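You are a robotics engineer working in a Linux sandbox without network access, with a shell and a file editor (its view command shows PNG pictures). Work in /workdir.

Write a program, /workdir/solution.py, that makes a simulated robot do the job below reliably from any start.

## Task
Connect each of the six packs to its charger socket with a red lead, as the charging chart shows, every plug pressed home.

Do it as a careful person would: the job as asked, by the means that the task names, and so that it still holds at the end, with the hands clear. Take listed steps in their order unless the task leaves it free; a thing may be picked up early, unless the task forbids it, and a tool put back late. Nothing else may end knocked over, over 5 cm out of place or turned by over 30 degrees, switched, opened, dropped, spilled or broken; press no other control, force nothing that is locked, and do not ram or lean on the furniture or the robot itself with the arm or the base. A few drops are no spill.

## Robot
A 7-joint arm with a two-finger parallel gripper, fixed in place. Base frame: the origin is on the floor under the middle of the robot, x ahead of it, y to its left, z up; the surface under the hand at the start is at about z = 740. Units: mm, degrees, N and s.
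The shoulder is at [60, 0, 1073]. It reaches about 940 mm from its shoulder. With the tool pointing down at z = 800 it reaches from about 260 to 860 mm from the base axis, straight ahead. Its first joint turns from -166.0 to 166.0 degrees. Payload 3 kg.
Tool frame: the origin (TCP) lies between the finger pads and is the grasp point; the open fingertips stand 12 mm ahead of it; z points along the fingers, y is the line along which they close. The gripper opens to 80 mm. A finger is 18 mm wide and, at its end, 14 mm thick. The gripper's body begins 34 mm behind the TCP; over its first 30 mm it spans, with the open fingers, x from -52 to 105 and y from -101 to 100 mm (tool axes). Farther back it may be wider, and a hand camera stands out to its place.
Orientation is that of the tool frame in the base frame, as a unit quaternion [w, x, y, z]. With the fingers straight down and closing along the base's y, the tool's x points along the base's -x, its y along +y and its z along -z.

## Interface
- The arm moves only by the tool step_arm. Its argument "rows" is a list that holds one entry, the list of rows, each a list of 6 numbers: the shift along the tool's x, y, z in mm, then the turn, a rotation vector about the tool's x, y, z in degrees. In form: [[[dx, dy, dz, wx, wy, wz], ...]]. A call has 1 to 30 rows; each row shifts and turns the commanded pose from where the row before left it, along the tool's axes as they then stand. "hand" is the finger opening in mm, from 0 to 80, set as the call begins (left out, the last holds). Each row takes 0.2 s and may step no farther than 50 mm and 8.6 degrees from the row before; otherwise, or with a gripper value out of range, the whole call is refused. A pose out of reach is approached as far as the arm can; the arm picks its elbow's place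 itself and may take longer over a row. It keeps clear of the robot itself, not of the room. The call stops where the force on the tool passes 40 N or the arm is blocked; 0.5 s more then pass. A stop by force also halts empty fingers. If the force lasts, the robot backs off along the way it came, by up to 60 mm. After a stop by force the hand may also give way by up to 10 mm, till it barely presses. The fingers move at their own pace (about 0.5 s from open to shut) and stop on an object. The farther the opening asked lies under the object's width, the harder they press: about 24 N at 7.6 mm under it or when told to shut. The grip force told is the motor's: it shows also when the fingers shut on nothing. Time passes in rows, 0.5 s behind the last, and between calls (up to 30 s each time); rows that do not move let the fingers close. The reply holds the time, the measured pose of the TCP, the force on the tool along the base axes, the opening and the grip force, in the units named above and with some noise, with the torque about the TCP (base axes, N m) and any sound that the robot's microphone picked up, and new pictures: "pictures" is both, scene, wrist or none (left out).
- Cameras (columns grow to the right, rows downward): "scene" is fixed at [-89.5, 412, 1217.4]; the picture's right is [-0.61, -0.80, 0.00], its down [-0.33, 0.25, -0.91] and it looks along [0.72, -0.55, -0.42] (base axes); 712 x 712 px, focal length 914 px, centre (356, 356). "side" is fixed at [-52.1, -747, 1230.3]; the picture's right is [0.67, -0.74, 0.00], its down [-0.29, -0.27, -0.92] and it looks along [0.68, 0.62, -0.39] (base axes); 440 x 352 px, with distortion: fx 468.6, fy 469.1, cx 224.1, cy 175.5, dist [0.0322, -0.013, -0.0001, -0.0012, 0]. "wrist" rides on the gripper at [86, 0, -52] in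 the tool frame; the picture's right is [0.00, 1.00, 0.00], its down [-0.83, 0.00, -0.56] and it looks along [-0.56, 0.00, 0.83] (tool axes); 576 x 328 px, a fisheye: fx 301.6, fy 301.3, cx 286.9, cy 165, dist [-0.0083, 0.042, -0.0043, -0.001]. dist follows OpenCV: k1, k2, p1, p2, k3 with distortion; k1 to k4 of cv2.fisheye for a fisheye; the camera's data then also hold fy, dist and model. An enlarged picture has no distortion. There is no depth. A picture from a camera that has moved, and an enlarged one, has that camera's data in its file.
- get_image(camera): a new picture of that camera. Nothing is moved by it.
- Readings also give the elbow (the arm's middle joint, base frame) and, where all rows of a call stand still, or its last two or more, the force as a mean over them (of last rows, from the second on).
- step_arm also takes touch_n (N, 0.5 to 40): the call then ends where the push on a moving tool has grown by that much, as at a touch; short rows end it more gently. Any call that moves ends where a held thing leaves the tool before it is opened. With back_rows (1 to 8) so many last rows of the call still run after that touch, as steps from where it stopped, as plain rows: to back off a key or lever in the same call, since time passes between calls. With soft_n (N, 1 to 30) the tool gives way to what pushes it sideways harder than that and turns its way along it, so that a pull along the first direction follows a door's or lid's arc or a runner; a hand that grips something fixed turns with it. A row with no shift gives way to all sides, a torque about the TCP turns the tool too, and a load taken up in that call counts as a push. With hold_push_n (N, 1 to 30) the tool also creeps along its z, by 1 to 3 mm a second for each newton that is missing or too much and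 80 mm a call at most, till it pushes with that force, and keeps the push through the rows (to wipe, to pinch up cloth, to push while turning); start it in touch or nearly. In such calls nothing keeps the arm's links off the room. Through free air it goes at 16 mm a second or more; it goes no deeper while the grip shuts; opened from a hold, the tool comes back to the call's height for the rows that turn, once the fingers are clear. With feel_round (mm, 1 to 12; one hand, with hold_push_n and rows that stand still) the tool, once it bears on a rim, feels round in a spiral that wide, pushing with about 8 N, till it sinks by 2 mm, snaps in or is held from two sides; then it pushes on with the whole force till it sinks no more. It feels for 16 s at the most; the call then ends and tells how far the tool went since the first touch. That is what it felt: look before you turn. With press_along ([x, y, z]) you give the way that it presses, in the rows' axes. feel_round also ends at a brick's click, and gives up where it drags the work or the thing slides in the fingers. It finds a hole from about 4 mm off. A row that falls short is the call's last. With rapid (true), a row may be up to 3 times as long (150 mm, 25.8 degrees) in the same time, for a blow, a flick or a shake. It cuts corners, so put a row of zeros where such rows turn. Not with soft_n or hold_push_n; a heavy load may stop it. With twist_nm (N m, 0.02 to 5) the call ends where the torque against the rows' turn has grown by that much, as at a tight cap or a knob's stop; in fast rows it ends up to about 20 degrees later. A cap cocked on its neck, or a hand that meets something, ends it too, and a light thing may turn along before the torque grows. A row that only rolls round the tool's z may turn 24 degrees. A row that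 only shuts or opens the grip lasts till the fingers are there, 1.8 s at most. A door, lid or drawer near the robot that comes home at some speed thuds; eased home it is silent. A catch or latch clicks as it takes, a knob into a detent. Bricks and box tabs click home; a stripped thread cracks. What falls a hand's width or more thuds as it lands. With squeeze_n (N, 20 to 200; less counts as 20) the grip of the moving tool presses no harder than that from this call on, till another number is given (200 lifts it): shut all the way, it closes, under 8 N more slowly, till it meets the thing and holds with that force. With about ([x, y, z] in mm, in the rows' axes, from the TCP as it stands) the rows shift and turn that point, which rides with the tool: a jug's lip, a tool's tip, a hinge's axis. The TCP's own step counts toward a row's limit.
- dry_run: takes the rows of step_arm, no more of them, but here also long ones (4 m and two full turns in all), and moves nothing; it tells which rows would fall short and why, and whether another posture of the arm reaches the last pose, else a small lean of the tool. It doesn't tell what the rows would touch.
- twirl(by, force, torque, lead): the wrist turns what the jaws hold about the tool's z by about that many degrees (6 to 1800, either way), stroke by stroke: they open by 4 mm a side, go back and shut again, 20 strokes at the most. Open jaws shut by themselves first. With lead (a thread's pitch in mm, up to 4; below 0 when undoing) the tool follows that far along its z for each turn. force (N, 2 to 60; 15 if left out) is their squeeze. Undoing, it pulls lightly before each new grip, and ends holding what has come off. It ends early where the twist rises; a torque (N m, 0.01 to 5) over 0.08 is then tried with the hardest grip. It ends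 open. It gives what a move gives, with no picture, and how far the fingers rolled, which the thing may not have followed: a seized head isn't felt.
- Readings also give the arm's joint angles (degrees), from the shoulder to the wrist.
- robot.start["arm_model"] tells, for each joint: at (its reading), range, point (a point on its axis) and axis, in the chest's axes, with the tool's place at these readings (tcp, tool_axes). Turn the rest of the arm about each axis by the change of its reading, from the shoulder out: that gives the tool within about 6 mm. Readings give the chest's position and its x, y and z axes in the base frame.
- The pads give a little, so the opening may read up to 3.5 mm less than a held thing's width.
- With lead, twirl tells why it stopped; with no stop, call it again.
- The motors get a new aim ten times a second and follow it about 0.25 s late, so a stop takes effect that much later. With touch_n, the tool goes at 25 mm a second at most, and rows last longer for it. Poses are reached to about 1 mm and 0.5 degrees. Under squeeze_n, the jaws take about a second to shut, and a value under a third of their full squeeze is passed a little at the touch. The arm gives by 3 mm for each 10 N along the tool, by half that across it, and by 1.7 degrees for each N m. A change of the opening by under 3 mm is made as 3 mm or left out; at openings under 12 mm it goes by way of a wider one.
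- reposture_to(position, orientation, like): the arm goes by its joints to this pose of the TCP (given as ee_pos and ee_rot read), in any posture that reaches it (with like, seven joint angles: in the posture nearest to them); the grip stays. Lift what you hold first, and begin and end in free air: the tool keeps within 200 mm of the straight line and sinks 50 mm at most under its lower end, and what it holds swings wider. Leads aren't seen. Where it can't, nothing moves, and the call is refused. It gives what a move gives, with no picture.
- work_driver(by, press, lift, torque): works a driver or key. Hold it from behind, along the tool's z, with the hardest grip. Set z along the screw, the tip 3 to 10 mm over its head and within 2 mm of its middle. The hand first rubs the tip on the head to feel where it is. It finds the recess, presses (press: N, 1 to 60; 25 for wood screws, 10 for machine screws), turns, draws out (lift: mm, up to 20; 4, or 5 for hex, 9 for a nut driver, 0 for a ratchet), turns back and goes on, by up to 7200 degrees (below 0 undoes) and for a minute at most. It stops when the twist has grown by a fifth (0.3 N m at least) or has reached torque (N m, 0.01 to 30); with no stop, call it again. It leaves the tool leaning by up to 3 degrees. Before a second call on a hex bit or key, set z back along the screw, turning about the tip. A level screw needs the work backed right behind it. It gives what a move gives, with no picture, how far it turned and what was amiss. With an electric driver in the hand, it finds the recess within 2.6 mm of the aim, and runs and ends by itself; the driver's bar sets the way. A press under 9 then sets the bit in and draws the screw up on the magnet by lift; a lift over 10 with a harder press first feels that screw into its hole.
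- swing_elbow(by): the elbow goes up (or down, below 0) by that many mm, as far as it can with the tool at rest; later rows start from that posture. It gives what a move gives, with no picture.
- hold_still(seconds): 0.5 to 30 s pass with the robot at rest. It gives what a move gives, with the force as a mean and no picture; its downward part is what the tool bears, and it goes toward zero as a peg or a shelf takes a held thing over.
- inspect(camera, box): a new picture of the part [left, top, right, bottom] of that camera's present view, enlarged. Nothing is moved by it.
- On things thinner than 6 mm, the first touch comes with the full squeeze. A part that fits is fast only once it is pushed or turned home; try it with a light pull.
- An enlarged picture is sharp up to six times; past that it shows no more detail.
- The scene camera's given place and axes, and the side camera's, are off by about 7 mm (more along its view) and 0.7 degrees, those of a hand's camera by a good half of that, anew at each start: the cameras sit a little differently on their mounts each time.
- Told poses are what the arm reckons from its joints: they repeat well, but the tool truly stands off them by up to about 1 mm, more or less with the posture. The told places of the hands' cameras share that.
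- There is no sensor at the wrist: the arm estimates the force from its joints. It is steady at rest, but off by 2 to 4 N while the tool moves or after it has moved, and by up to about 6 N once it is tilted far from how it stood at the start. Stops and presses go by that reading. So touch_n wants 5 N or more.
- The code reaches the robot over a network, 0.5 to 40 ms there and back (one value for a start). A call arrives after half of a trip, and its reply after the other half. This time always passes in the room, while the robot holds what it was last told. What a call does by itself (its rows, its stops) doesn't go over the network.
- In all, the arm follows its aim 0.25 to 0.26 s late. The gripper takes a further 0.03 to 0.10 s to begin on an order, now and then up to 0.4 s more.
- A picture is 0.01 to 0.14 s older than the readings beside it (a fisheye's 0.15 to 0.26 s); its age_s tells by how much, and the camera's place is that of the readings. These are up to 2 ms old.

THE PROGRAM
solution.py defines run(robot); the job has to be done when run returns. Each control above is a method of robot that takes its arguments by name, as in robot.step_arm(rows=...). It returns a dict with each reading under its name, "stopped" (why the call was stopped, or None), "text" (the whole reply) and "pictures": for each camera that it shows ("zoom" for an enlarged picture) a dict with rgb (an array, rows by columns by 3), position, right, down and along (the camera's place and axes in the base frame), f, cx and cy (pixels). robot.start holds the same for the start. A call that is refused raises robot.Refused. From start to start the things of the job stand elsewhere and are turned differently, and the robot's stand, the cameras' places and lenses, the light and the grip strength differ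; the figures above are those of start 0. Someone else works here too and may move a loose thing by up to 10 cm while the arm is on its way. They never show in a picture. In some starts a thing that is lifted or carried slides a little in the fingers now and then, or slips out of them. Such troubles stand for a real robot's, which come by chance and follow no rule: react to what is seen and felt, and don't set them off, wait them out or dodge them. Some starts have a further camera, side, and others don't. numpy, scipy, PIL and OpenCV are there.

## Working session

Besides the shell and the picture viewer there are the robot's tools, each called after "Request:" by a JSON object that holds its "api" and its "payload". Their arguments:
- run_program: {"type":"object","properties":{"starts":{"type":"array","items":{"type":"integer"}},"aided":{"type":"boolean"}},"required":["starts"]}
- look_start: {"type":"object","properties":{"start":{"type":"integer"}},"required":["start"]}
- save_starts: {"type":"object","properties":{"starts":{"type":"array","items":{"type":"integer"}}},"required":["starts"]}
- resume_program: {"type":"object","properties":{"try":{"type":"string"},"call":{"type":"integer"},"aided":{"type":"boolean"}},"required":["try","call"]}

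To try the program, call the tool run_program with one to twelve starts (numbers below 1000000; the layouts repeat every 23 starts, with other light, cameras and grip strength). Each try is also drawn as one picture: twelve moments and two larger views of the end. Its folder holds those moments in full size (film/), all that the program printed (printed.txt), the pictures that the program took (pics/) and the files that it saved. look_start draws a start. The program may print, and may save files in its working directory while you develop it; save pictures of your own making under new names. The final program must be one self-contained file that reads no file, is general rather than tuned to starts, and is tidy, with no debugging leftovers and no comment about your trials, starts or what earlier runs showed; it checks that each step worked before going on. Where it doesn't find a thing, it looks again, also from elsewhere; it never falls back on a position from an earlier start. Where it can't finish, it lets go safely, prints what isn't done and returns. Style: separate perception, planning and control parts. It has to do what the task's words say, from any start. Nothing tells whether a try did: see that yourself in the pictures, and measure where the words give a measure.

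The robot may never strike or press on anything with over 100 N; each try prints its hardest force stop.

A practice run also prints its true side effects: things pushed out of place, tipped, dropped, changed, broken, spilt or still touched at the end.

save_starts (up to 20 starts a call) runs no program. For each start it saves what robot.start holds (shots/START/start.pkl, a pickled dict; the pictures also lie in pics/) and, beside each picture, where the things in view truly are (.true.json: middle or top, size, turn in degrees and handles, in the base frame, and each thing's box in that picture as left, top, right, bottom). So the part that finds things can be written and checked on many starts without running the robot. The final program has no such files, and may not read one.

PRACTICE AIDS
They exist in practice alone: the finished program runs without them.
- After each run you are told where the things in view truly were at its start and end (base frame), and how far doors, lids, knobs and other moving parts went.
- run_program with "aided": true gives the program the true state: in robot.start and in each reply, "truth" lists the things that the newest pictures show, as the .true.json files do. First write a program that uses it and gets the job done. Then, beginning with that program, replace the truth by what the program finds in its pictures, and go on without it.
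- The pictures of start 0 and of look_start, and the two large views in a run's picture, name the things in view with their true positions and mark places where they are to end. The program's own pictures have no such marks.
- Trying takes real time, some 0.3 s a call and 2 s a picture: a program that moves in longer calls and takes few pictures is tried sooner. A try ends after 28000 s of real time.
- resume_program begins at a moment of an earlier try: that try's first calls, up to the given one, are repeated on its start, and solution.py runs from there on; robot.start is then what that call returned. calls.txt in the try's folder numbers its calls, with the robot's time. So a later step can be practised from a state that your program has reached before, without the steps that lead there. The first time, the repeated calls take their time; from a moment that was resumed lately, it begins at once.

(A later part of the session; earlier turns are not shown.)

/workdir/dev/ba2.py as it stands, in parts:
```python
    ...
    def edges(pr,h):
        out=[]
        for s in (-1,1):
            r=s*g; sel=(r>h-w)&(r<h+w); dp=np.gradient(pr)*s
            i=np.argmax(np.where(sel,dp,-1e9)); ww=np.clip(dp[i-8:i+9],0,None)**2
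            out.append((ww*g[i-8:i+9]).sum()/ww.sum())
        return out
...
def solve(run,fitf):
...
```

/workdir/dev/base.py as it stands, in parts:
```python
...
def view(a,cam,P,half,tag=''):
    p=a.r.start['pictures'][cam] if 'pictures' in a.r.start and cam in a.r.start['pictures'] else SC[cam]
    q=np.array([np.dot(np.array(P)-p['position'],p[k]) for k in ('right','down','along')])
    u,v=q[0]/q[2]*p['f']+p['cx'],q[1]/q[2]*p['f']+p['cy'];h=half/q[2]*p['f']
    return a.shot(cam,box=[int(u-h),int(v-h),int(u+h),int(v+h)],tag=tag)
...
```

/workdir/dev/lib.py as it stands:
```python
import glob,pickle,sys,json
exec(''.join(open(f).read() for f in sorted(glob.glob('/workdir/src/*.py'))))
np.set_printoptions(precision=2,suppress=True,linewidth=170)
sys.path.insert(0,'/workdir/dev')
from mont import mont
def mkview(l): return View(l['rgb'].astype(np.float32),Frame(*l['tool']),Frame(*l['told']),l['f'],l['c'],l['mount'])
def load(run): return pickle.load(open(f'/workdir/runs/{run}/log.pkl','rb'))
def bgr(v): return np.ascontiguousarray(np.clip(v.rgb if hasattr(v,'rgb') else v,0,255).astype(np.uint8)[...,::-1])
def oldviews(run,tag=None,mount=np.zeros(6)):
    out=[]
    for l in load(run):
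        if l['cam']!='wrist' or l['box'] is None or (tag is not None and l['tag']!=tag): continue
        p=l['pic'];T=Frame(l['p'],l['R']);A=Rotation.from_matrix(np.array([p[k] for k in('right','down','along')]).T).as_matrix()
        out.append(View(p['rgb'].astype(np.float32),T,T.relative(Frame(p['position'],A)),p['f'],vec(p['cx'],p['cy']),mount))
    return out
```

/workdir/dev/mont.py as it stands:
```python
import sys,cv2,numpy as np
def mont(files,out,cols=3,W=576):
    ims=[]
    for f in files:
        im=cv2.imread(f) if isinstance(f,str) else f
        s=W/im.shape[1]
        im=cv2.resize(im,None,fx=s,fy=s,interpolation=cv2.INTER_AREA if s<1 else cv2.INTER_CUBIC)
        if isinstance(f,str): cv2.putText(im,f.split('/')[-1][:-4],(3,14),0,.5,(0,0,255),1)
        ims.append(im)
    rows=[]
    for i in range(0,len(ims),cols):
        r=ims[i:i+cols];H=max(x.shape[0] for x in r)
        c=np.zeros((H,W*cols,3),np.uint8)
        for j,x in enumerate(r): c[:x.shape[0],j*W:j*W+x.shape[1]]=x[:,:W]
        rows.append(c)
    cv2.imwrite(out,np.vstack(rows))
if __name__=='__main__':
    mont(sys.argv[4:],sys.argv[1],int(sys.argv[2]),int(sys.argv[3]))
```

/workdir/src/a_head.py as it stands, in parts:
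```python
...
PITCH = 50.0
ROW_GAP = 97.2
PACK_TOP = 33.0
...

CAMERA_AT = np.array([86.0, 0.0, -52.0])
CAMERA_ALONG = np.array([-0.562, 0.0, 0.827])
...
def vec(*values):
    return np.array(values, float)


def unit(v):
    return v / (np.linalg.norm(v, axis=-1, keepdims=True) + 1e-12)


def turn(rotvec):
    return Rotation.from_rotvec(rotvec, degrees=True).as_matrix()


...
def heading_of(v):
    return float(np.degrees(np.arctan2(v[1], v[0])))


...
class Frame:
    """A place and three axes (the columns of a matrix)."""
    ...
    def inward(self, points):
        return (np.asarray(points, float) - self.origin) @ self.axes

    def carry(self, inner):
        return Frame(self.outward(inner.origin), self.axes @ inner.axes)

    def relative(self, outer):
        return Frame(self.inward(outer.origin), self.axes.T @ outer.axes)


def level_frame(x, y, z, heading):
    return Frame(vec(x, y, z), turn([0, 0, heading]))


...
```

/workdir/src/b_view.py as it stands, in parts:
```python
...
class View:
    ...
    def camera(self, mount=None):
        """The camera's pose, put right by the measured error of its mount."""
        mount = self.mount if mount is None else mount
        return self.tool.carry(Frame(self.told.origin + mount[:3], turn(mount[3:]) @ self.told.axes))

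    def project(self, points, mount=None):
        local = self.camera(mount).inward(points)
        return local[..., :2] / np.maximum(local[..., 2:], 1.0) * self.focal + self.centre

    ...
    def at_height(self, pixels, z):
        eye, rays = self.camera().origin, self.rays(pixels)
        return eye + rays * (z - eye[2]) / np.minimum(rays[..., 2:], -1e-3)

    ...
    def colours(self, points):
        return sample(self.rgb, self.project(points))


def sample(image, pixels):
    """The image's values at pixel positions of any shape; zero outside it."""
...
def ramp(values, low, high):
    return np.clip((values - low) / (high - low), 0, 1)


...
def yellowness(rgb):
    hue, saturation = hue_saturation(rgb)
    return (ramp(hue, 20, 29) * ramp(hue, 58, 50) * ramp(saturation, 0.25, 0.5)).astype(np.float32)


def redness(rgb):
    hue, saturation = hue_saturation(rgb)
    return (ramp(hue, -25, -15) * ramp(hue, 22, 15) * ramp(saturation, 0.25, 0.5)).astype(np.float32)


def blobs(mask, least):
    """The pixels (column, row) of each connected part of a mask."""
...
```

```bash
cd /workdir
cat >> dev/lib.py <<'E'
SURVEY={k:(f'013_start{k}' if k==1 else f'014_start{k}' if k<12 else f'015_start{k}') for k in range(23)}
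def ortho(v,x0,x1,y0,y1,z=4,res=1.0):
    xs=np.arange(x1,x0,-res);ys=np.arange(y1,y0,-res)
    P=np.stack(np.broadcast_arrays(xs[:,None],ys[None,:],z*1.0),-1)
    return v.colours(P)
E
cat > /tmp/a.py <<'E'
exec(open('/workdir/dev/lib.py').read())
ims=[]
for k in range(23):
    L=load(SURVEY[k])['log']
    a,b=[mkview(l) for l in L if l['tag']=='side']
    im=np.hstack([bgr(ortho(a,-170,320,100,440,res=1.7)),bgr(ortho(b,-170,320,-470,-100,res=1.7))])
    cv2.putText(im,str(k),(190,20),0,.7,(0,0,255),2)
    ims.append(im)
mont(ims[:12],'/workdir/v/a.png',4,ims[0].shape[1]);mont(ims[12:],'/workdir/v/b.png',4,ims[0].shape[1])
E
python3 /tmp/a.py
```

```text
(no output)
```

View /workdir/v/a.png

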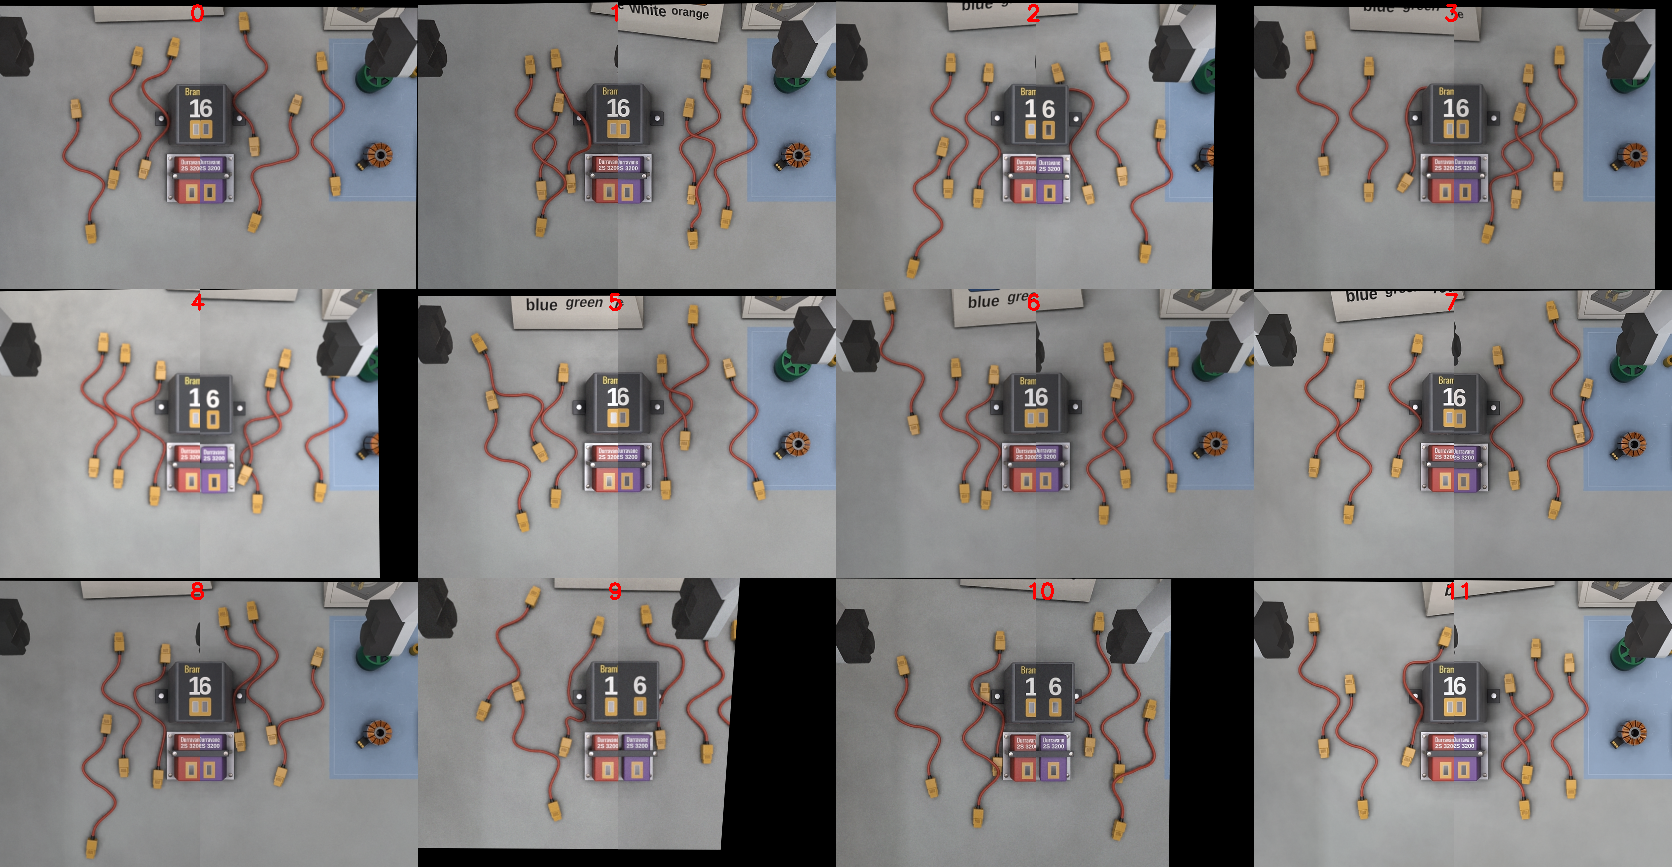

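View /workdir/v/b.png

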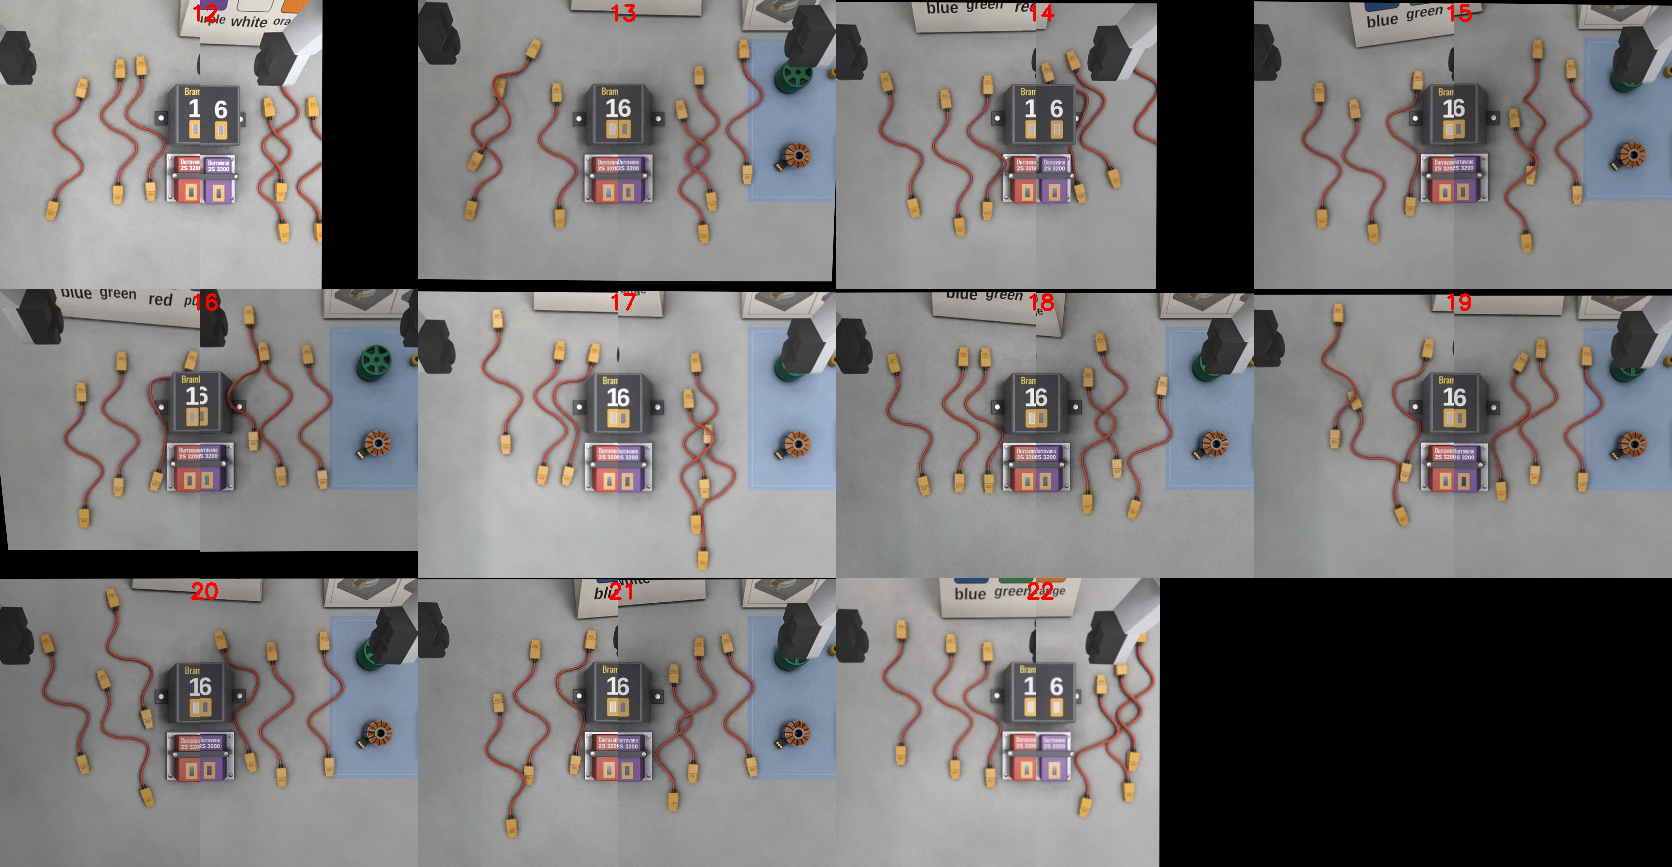

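```bash
cd /workdir; ls -ld --time-style=full-iso runs/015_start*/ | awk '{print $7,$9}' | sort | tr '\n' ' '; echo; tail -5 runs/014_start9/calls.txt | cut -c1-400; python3 - <<'E'
import pickle,numpy as np
s=pickle.load(open('/workdir/shots/0/start.pkl','rb'))
print(s.keys()); print(s['arm_model'])
E
```

```text
10:58:27.138360322 runs/015_start18/ 10:58:30.438360442 runs/015_start17/ 10:58:32.242360508 runs/015_start19/ 10:58:32.562360520 runs/015_start20/ 10:58:54.150361309 runs/015_start21/ 10:58:56.182361383 runs/015_start14/ 10:58:57.018361414 runs/015_start22/ 10:58:58.710361476 runs/015_start15/ 10:59:22.554362347 runs/015_start12/ 10:59:23.186362370 runs/015_start13/ 10:59:23.714362390 runs/015_start16/ 
16 24.6 s inspect
17 26.9 s step_arm
18 26.9 s inspect
19 29.1 s step_arm
20 29.1 s inspect
dict_keys(['stopped', 'text', 'time_s', 'ee_pos', 'ee_rot', 'force', 'moment', 'grip_width', 'gripper_force', 'joint angles', 'elbow', 'chest position', 'chest axes', 'pictures', 'arm_model'])
{'at': [8.65, -31.36, 1.61, 159.15, 1.09, 52.25, 9.36], 'range': [[-164.0, 164.0], [-99.0, 99.0], [-164.0, 164.0], [6.0, 174.0], [-164.0, 164.0], [-33.0, 179.0], [-209.0, 119.0]], 'point': [[60.0, 0.0, 0.0], [60.0, 0.0, 0.0], [-102.6, -24.7, 269.8], [-33.3, -11.8, 312.7], [315.7, 47.3, 142.6], [315.7, 47.3, 142.6], [402.4, 61.7, 35.5]], 'axis': [[0.0, 0.0, 1.0], [-0.1504, 0.9886, 0.0], [-0.5146, -0.0783, 0.8539], [-0.1741, 0.9846, -0.0147], [0.7797, 0.1287, -0.6128], [-0.1626, 0.9867, 0.0004], [-0.0008, 0.0003, -1.0]], 'slides': [False, False, False, False, False, False, False], 'tcp': [402.3, 61.7, -64.5], 'tool_axes': [[-1.0, 0.0001, 0.0008], [0.0001, 1.0, 0.0003], [-0.0008, 0.0003, -1.0]]}
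```

```bash
cd /workdir && cat > /tmp/a.py <<'E'
exec(open('/workdir/dev/lib.py').read())
V=oldviews('009_start0','plug',vec(-3.5,2.0,6.1,-0.07,-0.1,0.22))
print([(round(v.focal),v.camera().origin.round()) for v in V])
import os
print(os.listdir('runs/011_start0/pics'))
mont([bgr(v) for v in V],'/workdir/v/a.png',3,500)
E
python3 /tmp/a.py
```

```text
[(1542, array([445., 142., 884.])), (1542, array([446.,  60., 868.])), (1542, array([364., 135., 868.])), (1542, array([446., 144., 884.])), (1542, array([484., 150., 878.])), (1542, array([435., 225., 869.]))]
['106_zoom.png', '090_zoom.json', '106_zoom.json', '066_zoom.json', '080_zoom.png', '070_zoom.json', '064_zoom.json', '104_zoom.png', '083_zoom.png', '109_zoom.json', '070_zoom.png', '109_zoom.png', '076_zoom.json', '111_zoom.json', '090_zoom.png', '043_zoom.json', '062_zoom.png', '060_zoom.json', '051_zoom.json', '073_zoom.png', '073_zoom.json', '045_zoom.png', '051_zoom.png', '062_zoom.json', '102_zoom.png', '047_zoom.json', '100_zoom.json', '064_zoom.png', '056_zoom.png', '083_zoom.json', '060_zoom.png', '098_zoom.png', '058_zoom.json', '049_zoom.json', '047_zoom.png', '111_zoom.png', '043_zoom.png', '104_zoom.json', '080_zoom.json', '095_zoom.json', '045_zoom.json', '053_zoom.png', '098_zoom.json', '086_zoom.json', '100_zoom.png', '093_zoom.json', '049_zoom.png', '095_zoom.png', '058_zoom.png', '076_zoom.png', '093_zoom.png', '056_zoom.json', '066_zoom.png', '102_zoom.json', '053_zoom.json', '086_zoom.png']
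```

View /workdir/v/a.png

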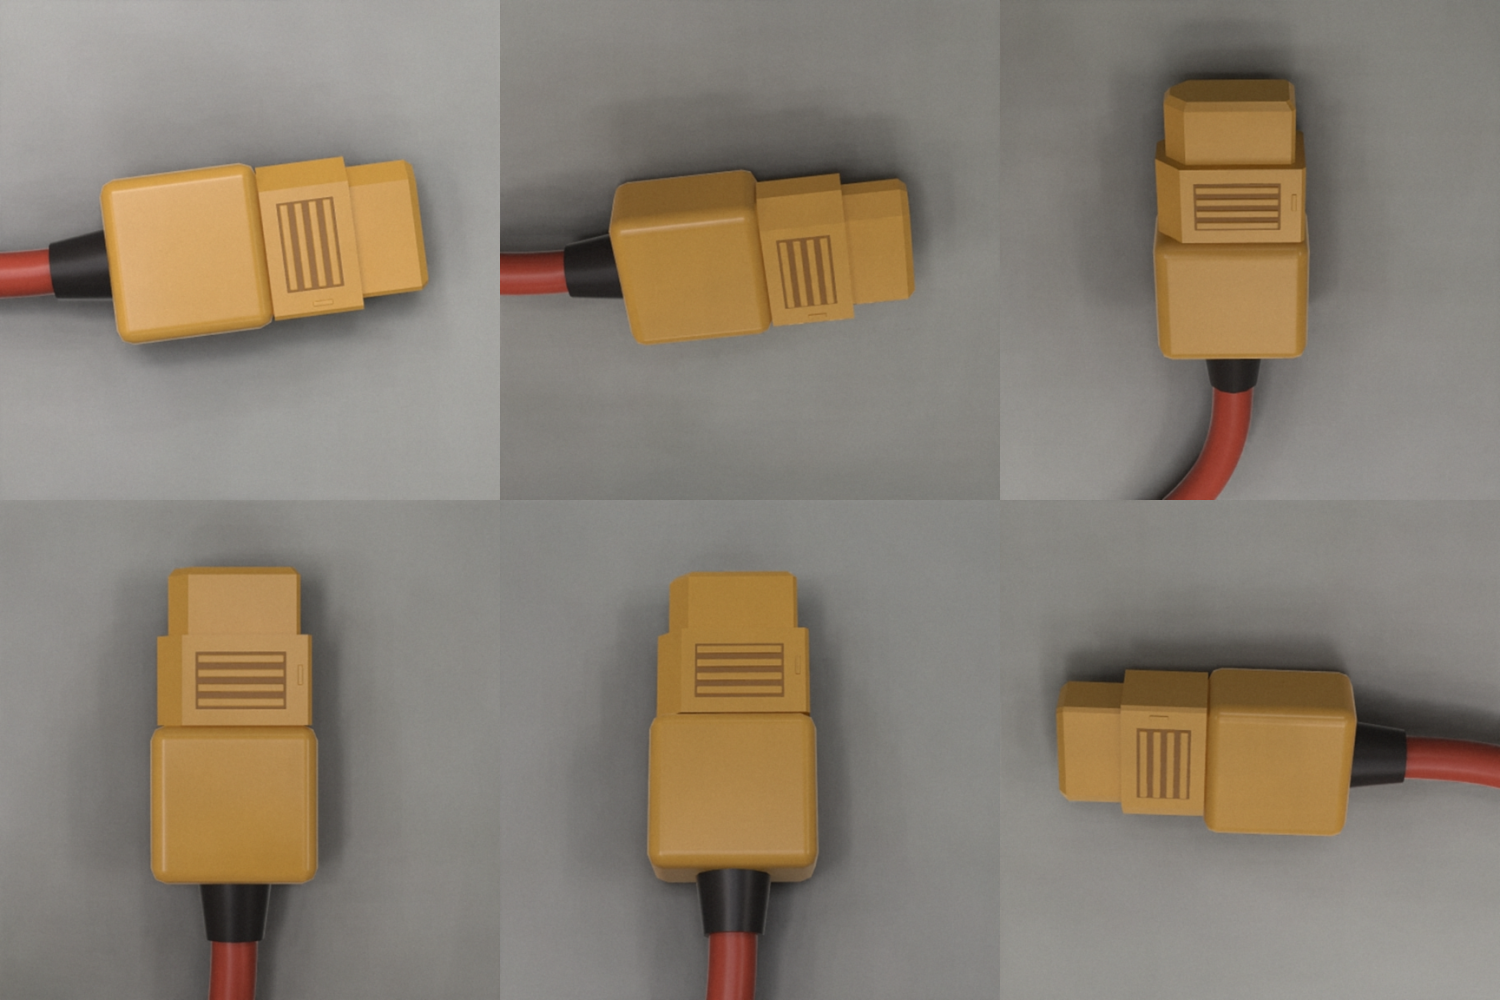

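```bash
cd /workdir
python3 - <<'E'
s=open('/workdir/src/a_head.py').read()
s=s.replace("ROW_GAP = 97.2","ROW_GAP = 97.3")
s=s.replace('''CAMERA_AT =''','''# A plug's frame has its origin at the tip, x out of the nose and y across the width.
# Its parts: from x, to x, width, thickness, chamfer of the +y side, radius of the edges.
PLUG_PARTS = ((-8.0, 0.0, 13.9, 6.5, 1.8, 0.3),
              (-18.0, -7.2, 15.8, 8.0, 2.3, 0.0),
              (-32.4, -16.4, 17.0, 10.0, 0.0, 1.2))
PLUG_LENGTH, PLUG_WIDTH, PLUG_THICKNESS = 32.4, 17.0, 10.0
BOOT_END = 38.7
CABLE_RADIUS = 2.4

CAMERA_AT =''')
open('/workdir/src/a_head.py','w').write(s)
E
cat > src/d_plugs.py <<'E'


# ---------------------------------------------------------------------------
# Perception: the plugs
# ---------------------------------------------------------------------------

def part_corners(back, front, width, thickness, chamfer, radius):
    y, z = width / 2 - radius, thickness / 2 - radius
    section = [(-y, z), (y - chamfer, z), (y, z - chamfer)]
    return np.array([(x, across, side * up) for x in (back + radius, front - radius)
                     for across, up in section for side in (-1, 1)])


PLUG_CORNERS = np.array([part_corners(*part) for part in PLUG_PARTS])


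def plug_frame(middle, heading, pitch=0.0, roll=0.0):
    """The frame of a plug whose nose dips by the pitch."""
    axes = turn([0, 0, heading]) @ turn([0, pitch, 0]) @ turn([roll, 0, 0])
    return Frame(middle + axes[:, 0] * PLUG_LENGTH / 2, axes)


def along_plug(plug, behind_tip):
    return plug.origin - np.multiply.outer(behind_tip, plug.axes[:, 0])


def middle_of(plug):
    return along_plug(plug, PLUG_LENGTH / 2)


@dataclass
class Outline:
    """The edge of a yellow patch.  Where it is hidden, something may lie in front of the plug."""
    view: View
    pixels: np.ndarray
    hidden: np.ndarray
    patch: np.ndarray

    def misses(self, plug):
        """How far each pixel of the edge lies outside the plug's silhouette, in mm."""
        camera = self.view.camera()
        local = camera.inward(plug.outward(PLUG_CORNERS))
        corners = local[..., :2] / local[..., 2:]
        edge = (self.pixels - self.view.centre) / self.view.focal
        distances = []
        for part, flat, depth in zip(PLUG_PARTS, corners, local[..., 2].mean(1)):
            hull = flat[cv2.convexHull((flat * 1000).astype(np.float32), returnPoints=False)[:, 0]]
            normals = unit(np.roll(hull, -1, 0) - hull) @ [[0, -1], [1, 0]]
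            distances.append((edge @ normals.T - (hull * normals).sum(1)).max(1) * depth - part[5])
        distance = np.min(distances, 0)
        return np.where(self.hidden, np.maximum(distance, 0), distance)

    def boot_seen(self, plug):
        """How well the colours behind a plug fit its black boot and red cable, from 0 to 1."""
        across = np.linspace(-3, 3, 7)[:, None, None] * plug.axes[:, 1]
        colours = self.view.colours(along_plug(plug, np.arange(34.0, 48.0)) + across)
        yellow = np.median(sample(self.view.rgb, self.patch)[:, 0])
        black = ramp(colours[:, :4].max(-1), 0.45 * yellow, 0.3 * yellow)
        return float(np.sort(black, 0)[-3:].mean() + np.sort(redness(colours[:, 7:]), 0)[-2:].mean()) / 2


def yellow_outlines(view, depth):
    """The outlines of all yellow patches of about a plug's size, at about this distance."""
    per_mm = view.focal / depth
    rgb = cv2.GaussianBlur(view.rgb, (0, 0), 0.7)
    yellow, red = yellowness(rgb) > 0.3, redness(rgb) > 0.5
    warmth = rgb[..., 0] - rgb[..., 2]

    def disc(radius):
        return cv2.getStructuringElement(cv2.MORPH_ELLIPSE, (2 * int(radius * per_mm + 0.5) + 1,) * 2)

    core = cv2.morphologyEx(yellow.astype(np.uint8), cv2.MORPH_OPEN, disc(0.9))
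    bridged = core | (cv2.morphologyEx(core, cv2.MORPH_CLOSE, disc(5)) & cv2.dilate(red.astype(np.uint8), disc(1.5)))
    outlines = []
    for patch in blobs(bridged, 110 * per_mm ** 2):
        columns, rows = patch.astype(int).T
        near = np.zeros(yellow.shape, np.uint8)
        near[rows, columns] = 1
        mask = (cv2.dilate(near, disc(1.0)) > 0) & yellow & (warmth > 0.45 * np.median(warmth[rows, columns]))
        contours = cv2.findContours(mask.astype(np.uint8), cv2.RETR_EXTERNAL, cv2.CHAIN_APPROX_NONE)[0]
        contours = [contour[:, 0] for contour in contours if len(contour) > 12 * per_mm]
        if not contours:
            continue
        pixels = np.concatenate(contours).astype(float)
        pixels = pixels[::len(pixels) // 140 + 1]
        smooth = cv2.GaussianBlur(mask.astype(np.float32), (0, 0), 1.5)
        outward = -unit(np.stack([sample(smooth, pixels + step) - sample(smooth, pixels - step)
                                  for step in np.eye(2)], 1))
        beyond = sample(rgb, pixels + outward * (1.5 + 0.8 * per_mm))
        hidden = (redness(beyond) > 0.3) | (beyond.max(1) < 0.3 * np.median(rgb[rows, columns, 0]))
        outlines.append(Outline(view, pixels + 0.5 * outward, hidden, patch))
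    return outlines


def fit_plug(outlines, guess, free, extra=None):
    """Move a plug along and about its own axes (0 to 5) till it fills the outlines.

    Returns the plug and its mean miss.  extra gives further misses for a plug."""
    pivot = vec(-PLUG_LENGTH / 2, 0, 0)

    def moved(x):
        change = np.zeros(6)
        change[free] = x
        axes = turn(change[3:] * 4)
        return guess.carry(Frame(change[:3] + pivot - axes @ pivot, axes))

    def misses(x):
        plug = moved(x)
        return np.concatenate([outline.misses(plug) for outline in outlines] + ([extra(plug)] if extra else []))

    x = np.zeros(len(free))
    for scale in (2.0, 0.3):
        for _ in range(8):
            now = misses(x)
            slopes = np.stack([(misses(x + 0.02 * step) - now) / 0.02 for step in np.eye(len(x))], 1)
            weighted = slopes.T / (1 + (now / scale) ** 2)
            change = np.linalg.solve(weighted @ slopes + 0.05 * np.eye(len(x)), -weighted @ now)
            x += change / max(1, abs(change).max() / 4)
            if abs(change).max() < 0.03 * scale:
                break
    seen = np.concatenate([~outline.hidden for outline in outlines])
    final = np.minimum(abs(misses(x)[:len(seen)]), 2)
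    return moved(x), float(final.sum() / max(seen.sum(), 1)) + (seen.mean() < 0.35)


def fit_lying(outline):
    """The plug, lying flat on the table, that fits an outline best, and its miss."""
    points = outline.view.at_height(outline.patch, PLUG_THICKNESS / 2)
    axis = np.linalg.eigh(np.cov(points.T))[1][:, -1]
    fits = [fit_plug([outline], plug_frame(points.mean(0), heading_of(side * axis)), [0, 1, 5]) for side in (-1, 1)]
    return min(fits, key=lambda fit: fit[1] - 0.5 * outline.boot_seen(fit[0]))
E
python3 - <<'E'
s=open('/workdir/src/b_view.py').read()
print(s.count('def camera'))
E
cat > /tmp/a.py <<'E'
exec(open('/workdir/dev/lib.py').read())
import time
def draw(im,v,plug,c=(0,255,0)):
    for part in PLUG_CORNERS:
        h=cv2.convexHull((v.project(plug.outward(part))*16).astype(np.int32)); cv2.polylines(im,[h],True,c,1,cv2.LINE_AA,4)
def descr(p): 
    a=p.axes; return f"{along_plug(p,19)} h{heading_of(a[:,0]):.1f} pitch{np.degrees(np.arcsin(-a[2,0])):.1f} roll{np.degrees(np.arctan2(a[2,1],a[2,2])):.1f}"
for run,m in(('009_start0',vec(-3.5,2.0,6.1,-0.07,-0.1,0.22)),('009_start23',vec(1.1,-1.6,2.15,-0.1,-0.02,0.03))):
    V=oldviews(run,'plug',m)
    S=level_frame(0,0,740,0)
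    for v in V: v.tool=S.relative(v.tool)
    O=[max(yellow_outlines(v,140),key=lambda o:len(o.patch)) for v in V]
    for o in O:
        t=time.time();p,e=fit_lying(o);t1=time.time()-t
        q,e2=fit_plug([o],p,list(range(6)))
        print(descr(p),round(e,2),round(o.boot_seen(p),2),'|',descr(q),round(e2,2),round(t1,2))
    p,e=fit_plug(O,p,list(range(6)));print('all',descr(p),e)
ims=[]
for o in O:
    im=bgr(o.view);draw(im,o.view,p)
    for px,h in zip(o.pixels,o.hidden): cv2.circle(im,tuple(px.round().astype(int)),1,(255,0,255) if h else (255,0,0),-1)
    ims.append(im)
mont(ims,'/workdir/v/a.png',3,450)
E
python3 /tmp/a.py
```

```text
1
[446.78 142.54   5.  ] h-173.0 pitch-0.0 roll0.0 0.13 0.79 | [446.7  142.58   3.52] h-173.0 pitch-1.6 roll-1.0 0.07 0.02
[446.77 143.09   5.  ] h-172.1 pitch-0.0 roll0.0 0.23 0.93 | [446.7  144.18   3.34] h-172.7 pitch0.5 roll3.7 0.1 0.02
[447.47 142.86   5.  ] h-173.1 pitch-0.0 roll0.0 0.17 0.75 | [448.24 142.92   3.36] h-173.1 pitch-1.4 roll0.3 0.07 0.02
[447.18 143.11   5.  ] h-173.1 pitch-0.0 roll0.0 0.13 0.79 | [447.18 143.03   3.6 ] h-173.1 pitch0.8 roll1.2 0.07 0.02
[447.12 143.07   5.  ] h-173.0 pitch-0.0 roll0.0 0.27 0.78 | [445.28 142.79   2.71] h-172.9 pitch8.0 roll0.6 0.13 0.02
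[447.05 142.06   5.  ] h-173.5 pitch-0.0 roll0.0 0.22 1.0 | [447.12 141.01   3.42] h-173.5 pitch-1.0 roll-3.7 0.09 0.02
all [447.   142.73   5.29] h-173.1 pitch0.1 roll3.7 0.26857145691949824
[447.41 142.23   5.  ] h-173.2 pitch-0.0 roll0.0 0.16 1.0 | [447.26 142.2    2.97] h-173.2 pitch-2.0 roll0.9 0.08 0.02
[447.13 142.9    5.  ] h-172.0 pitch-0.0 roll0.0 0.26 1.0 | [447.   144.18   3.06] h-172.5 pitch0.1 roll3.9 0.11 0.02
[448.01 142.38   5.  ] h-173.0 pitch-0.0 roll0.0 0.21 0.75 | [449.31 142.57   2.5 ] h-173.0 pitch-0.8 roll-0.0 0.08 0.02
[447.27 142.27   5.  ] h-173.1 pitch-0.0 roll0.0 0.17 0.79 | [447.19 142.28   2.91] h-173.0 pitch-1.2 roll-0.1 0.06 0.02
[447.41 142.42   5.  ] h-173.1 pitch-0.0 roll0.0 0.31 0.71 | [445.21 142.13   2.12] h-173.2 pitch9.6 roll1.1 0.11 0.02
[447.09 142.05   5.  ] h-174.0 pitch-0.0 roll0.0 0.25 0.96 | [447.17 140.8    3.18] h-173.5 pitch-1.1 roll-4.2 0.1 0.02
all [447.29 142.41   5.11] h-172.9 pitch-0.5 roll-2.4 0.2541251037175124
```

View /workdir/v/a.png

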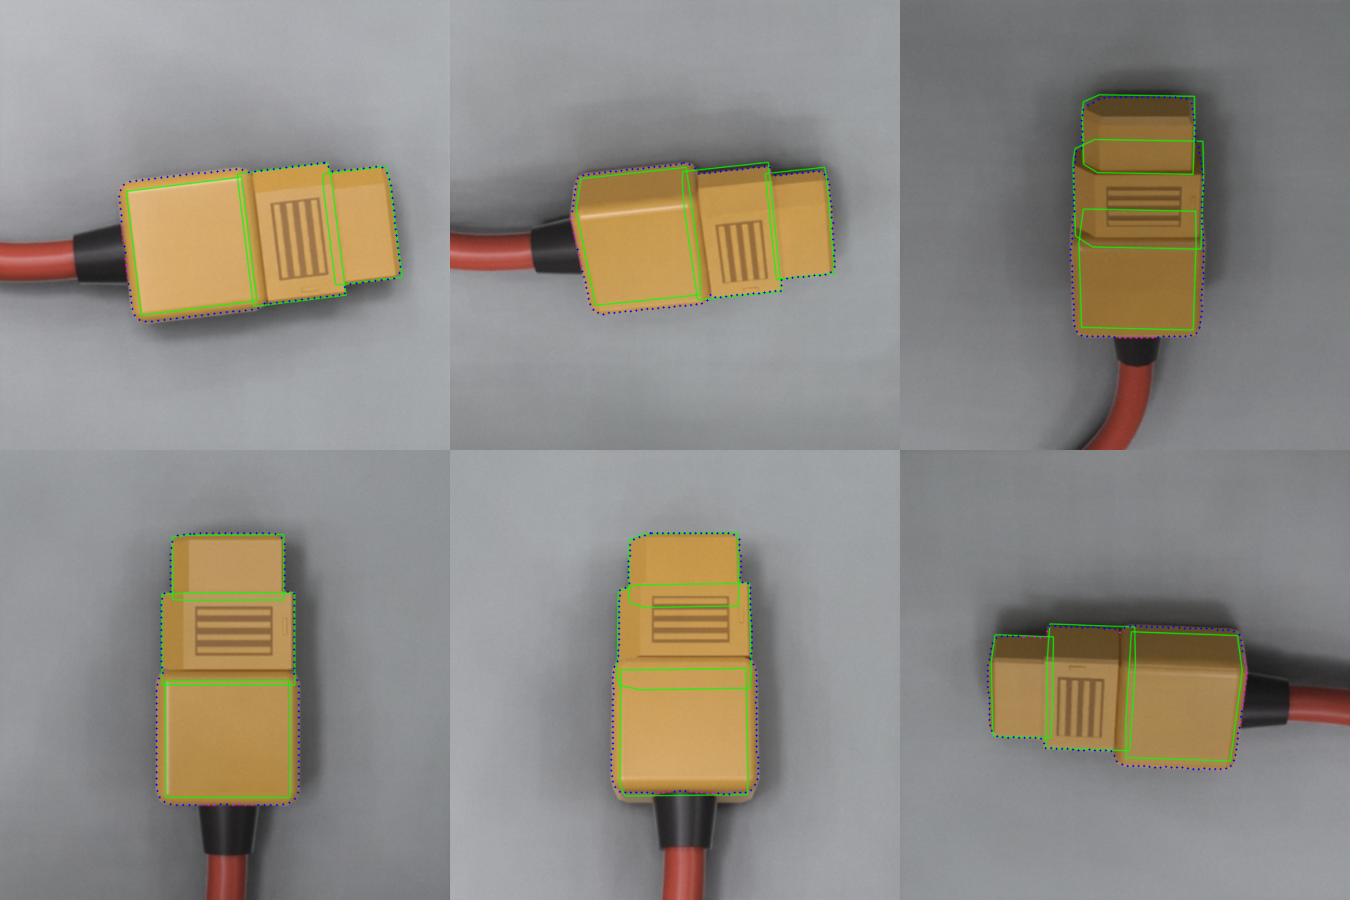

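```bash
cd /workdir && cat >> dev/lib.py <<'E'
def draw(im,v,plug,c=(0,255,0)):
    for part in PLUG_CORNERS:
        h=cv2.convexHull((v.project(plug.outward(part))*16).astype(np.int32)); cv2.polylines(im,[h],True,c,1,cv2.LINE_AA,4)
def descr(p): 
    a=p.axes; return f"{along_plug(p,19)} h{heading_of(a[:,0]):.1f} pitch{np.degrees(np.arcsin(-a[2,0])):.1f} roll{np.degrees(np.arctan2(a[2,1],a[2,2])):.1f}"
E
cat > /tmp/a.py <<'E'
exec(open('/workdir/dev/lib.py').read())
O=[]
for run,m in(('009_start0',vec(-3.5,2.0,6.1,-0.07,-0.1,0.22)),('009_start23',vec(1.1,-1.6,2.15,-0.1,-0.02,0.03))):
    V=oldviews(run,'plug',m)
    S=level_frame(0,0,740,0)
    for v in V: v.tool=S.relative(v.tool)
    O+=[max(yellow_outlines(v,140),key=lambda o:len(o.patch)) for v in V]
P=[fit_lying(o)[0] for o in O]
def f(x):
    global PLUG_PARTS,PLUG_CORNERS
    PLUG_PARTS=((-9,0,x[0],x[1],x[2],x[11]),(-19,-x[3],x[4],x[5],x[6],0),(-x[7],-x[8],x[9],x[10],0,1.2))
    PLUG_CORNERS=np.array([part_corners(*p) for p in PLUG_PARTS])
    return np.concatenate([o.misses(p.carry(level_frame(x[12+3*k],x[13+3*k],0,x[14+3*k]))) for k,(o,p) in enumerate(zip(O,P))])
r=least_squares(f,np.r_[13.9,6.5,1.8,7.2,15.8,8,2.3,32.4,16.4,17,10,.3,np.zeros(36)],loss='cauchy',f_scale=.2,diff_step=1e-3)
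print(r.x[:12],abs(r.fun).mean())
E
python3 /tmp/a.py
```

```text
[13.62  6.85  1.39  7.08 15.75  7.18  1.87 32.18 16.71 16.75  9.39  1.44] 0.06694898697008621
```

```bash
cd /workdir && python3 - <<'E'
s=open('/workdir/src/a_head.py').read()
s=s.replace('''((-8.0, 0.0, 13.9, 6.5, 1.8, 0.3),
              (-18.0, -7.2, 15.8, 8.0, 2.3, 0.0),
              (-32.4, -16.4, 17.0, 10.0, 0.0, 1.2))
PLUG_LENGTH, PLUG_WIDTH, PLUG_THICKNESS = 32.4''','''((-9.0, 0.0, 13.6, 6.6, 1.4, 1.0),
              (-19.0, -7.1, 15.7, 7.4, 1.9, 0.0),
              (-32.2, -16.5, 16.8, 9.6, 0.0, 1.2))
PLUG_LENGTH, PLUG_WIDTH, PLUG_THICKNESS = 32.2''')
open('/workdir/src/a_head.py','w').write(s)
E
cat > /tmp/a.py <<'E'
exec(open('/workdir/dev/lib.py').read())
import time
ims=[];bad=[]
for k in range(23):
    L=load(SURVEY[k])['log'];t=time.time();out=[]
    for l in L:
        if l['tag']!='side': continue
        v=mkview(l);im=bgr(v)
        for o in yellow_outlines(v,370):
            c=v.at_height(o.patch.mean(0),33)
            if abs(c[1])<146 and -20<c[0]<160: continue
            p,e=fit_lying(o);b=o.boot_seen(p);m=middle_of(p)
            out.append((e,b))
            wrong=(p.axes[0,0]>0)!=(m[0]>85)
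            if e>0.4 or b<0.5 or wrong:
                im=bgr(v);px=o.patch.mean(0).astype(int)
                im=cv2.resize(cv2.getRectSubPix(im,(80,80),tuple(map(float,px))),None,fx=2,fy=2,interpolation=cv2.INTER_CUBIC)
                for part in PLUG_CORNERS:
                    h=cv2.convexHull(((v.project(p.outward(part))-px+40)*32).astype(np.int32)); cv2.polylines(im,[h],True,(0,255,0),1,cv2.LINE_AA,4)
                cv2.putText(im,f'{k} {e:.2f} {b:.2f} {"W" if wrong else ""}',(0,12),0,.45,(255,0,0),1);bad.append(im)
    out=np.array(out);print(k,len(out),np.median(out,0),round(time.time()-t,1),end=' | ')
mont(bad,'/workdir/v/a.png',10,160)
E
python3 /tmp/a.py
```

```text
0 14 [0.41 1.  ] 0.4 | 1 15 [0.37 1.  ] 0.4 | 2 13 [0.38 1.  ] 0.4 | 3 13 [0.37 1.  ] 0.3 | 4 12 [0.41 0.96] 0.3 | 5 15 [0.38 1.  ] 0.4 | 6 15 [0.4 1. ] 0.4 | 7 15 [0.4 1. ] 0.4 | 8 14 [0.41 1.  ] 0.4 | 9 11 [0.34 0.98] 0.3 | 10 13 [0.37 1.  ] 0.3 | 11 15 [0.35 1.  ] 0.4 | 12 14 [0.36 1.  ] 0.4 | 13 15 [0.4  0.99] 0.4 | 14 12 [0.41 1.  ] 0.3 | 15 14 [0.32 1.  ] 0.3 | 16 16 [0.47 1.  ] 0.4 | 17 14 [0.41 0.99] 0.4 | 18 16 [0.39 1.  ] 0.4 | 19 15 [0.4 1. ] 0.4 | 20 13 [0.39 1.  ] 0.3 | 21 14 [0.39 1.  ] 0.4 | 22 15 [0.47 0.96] 0.4 | 
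```

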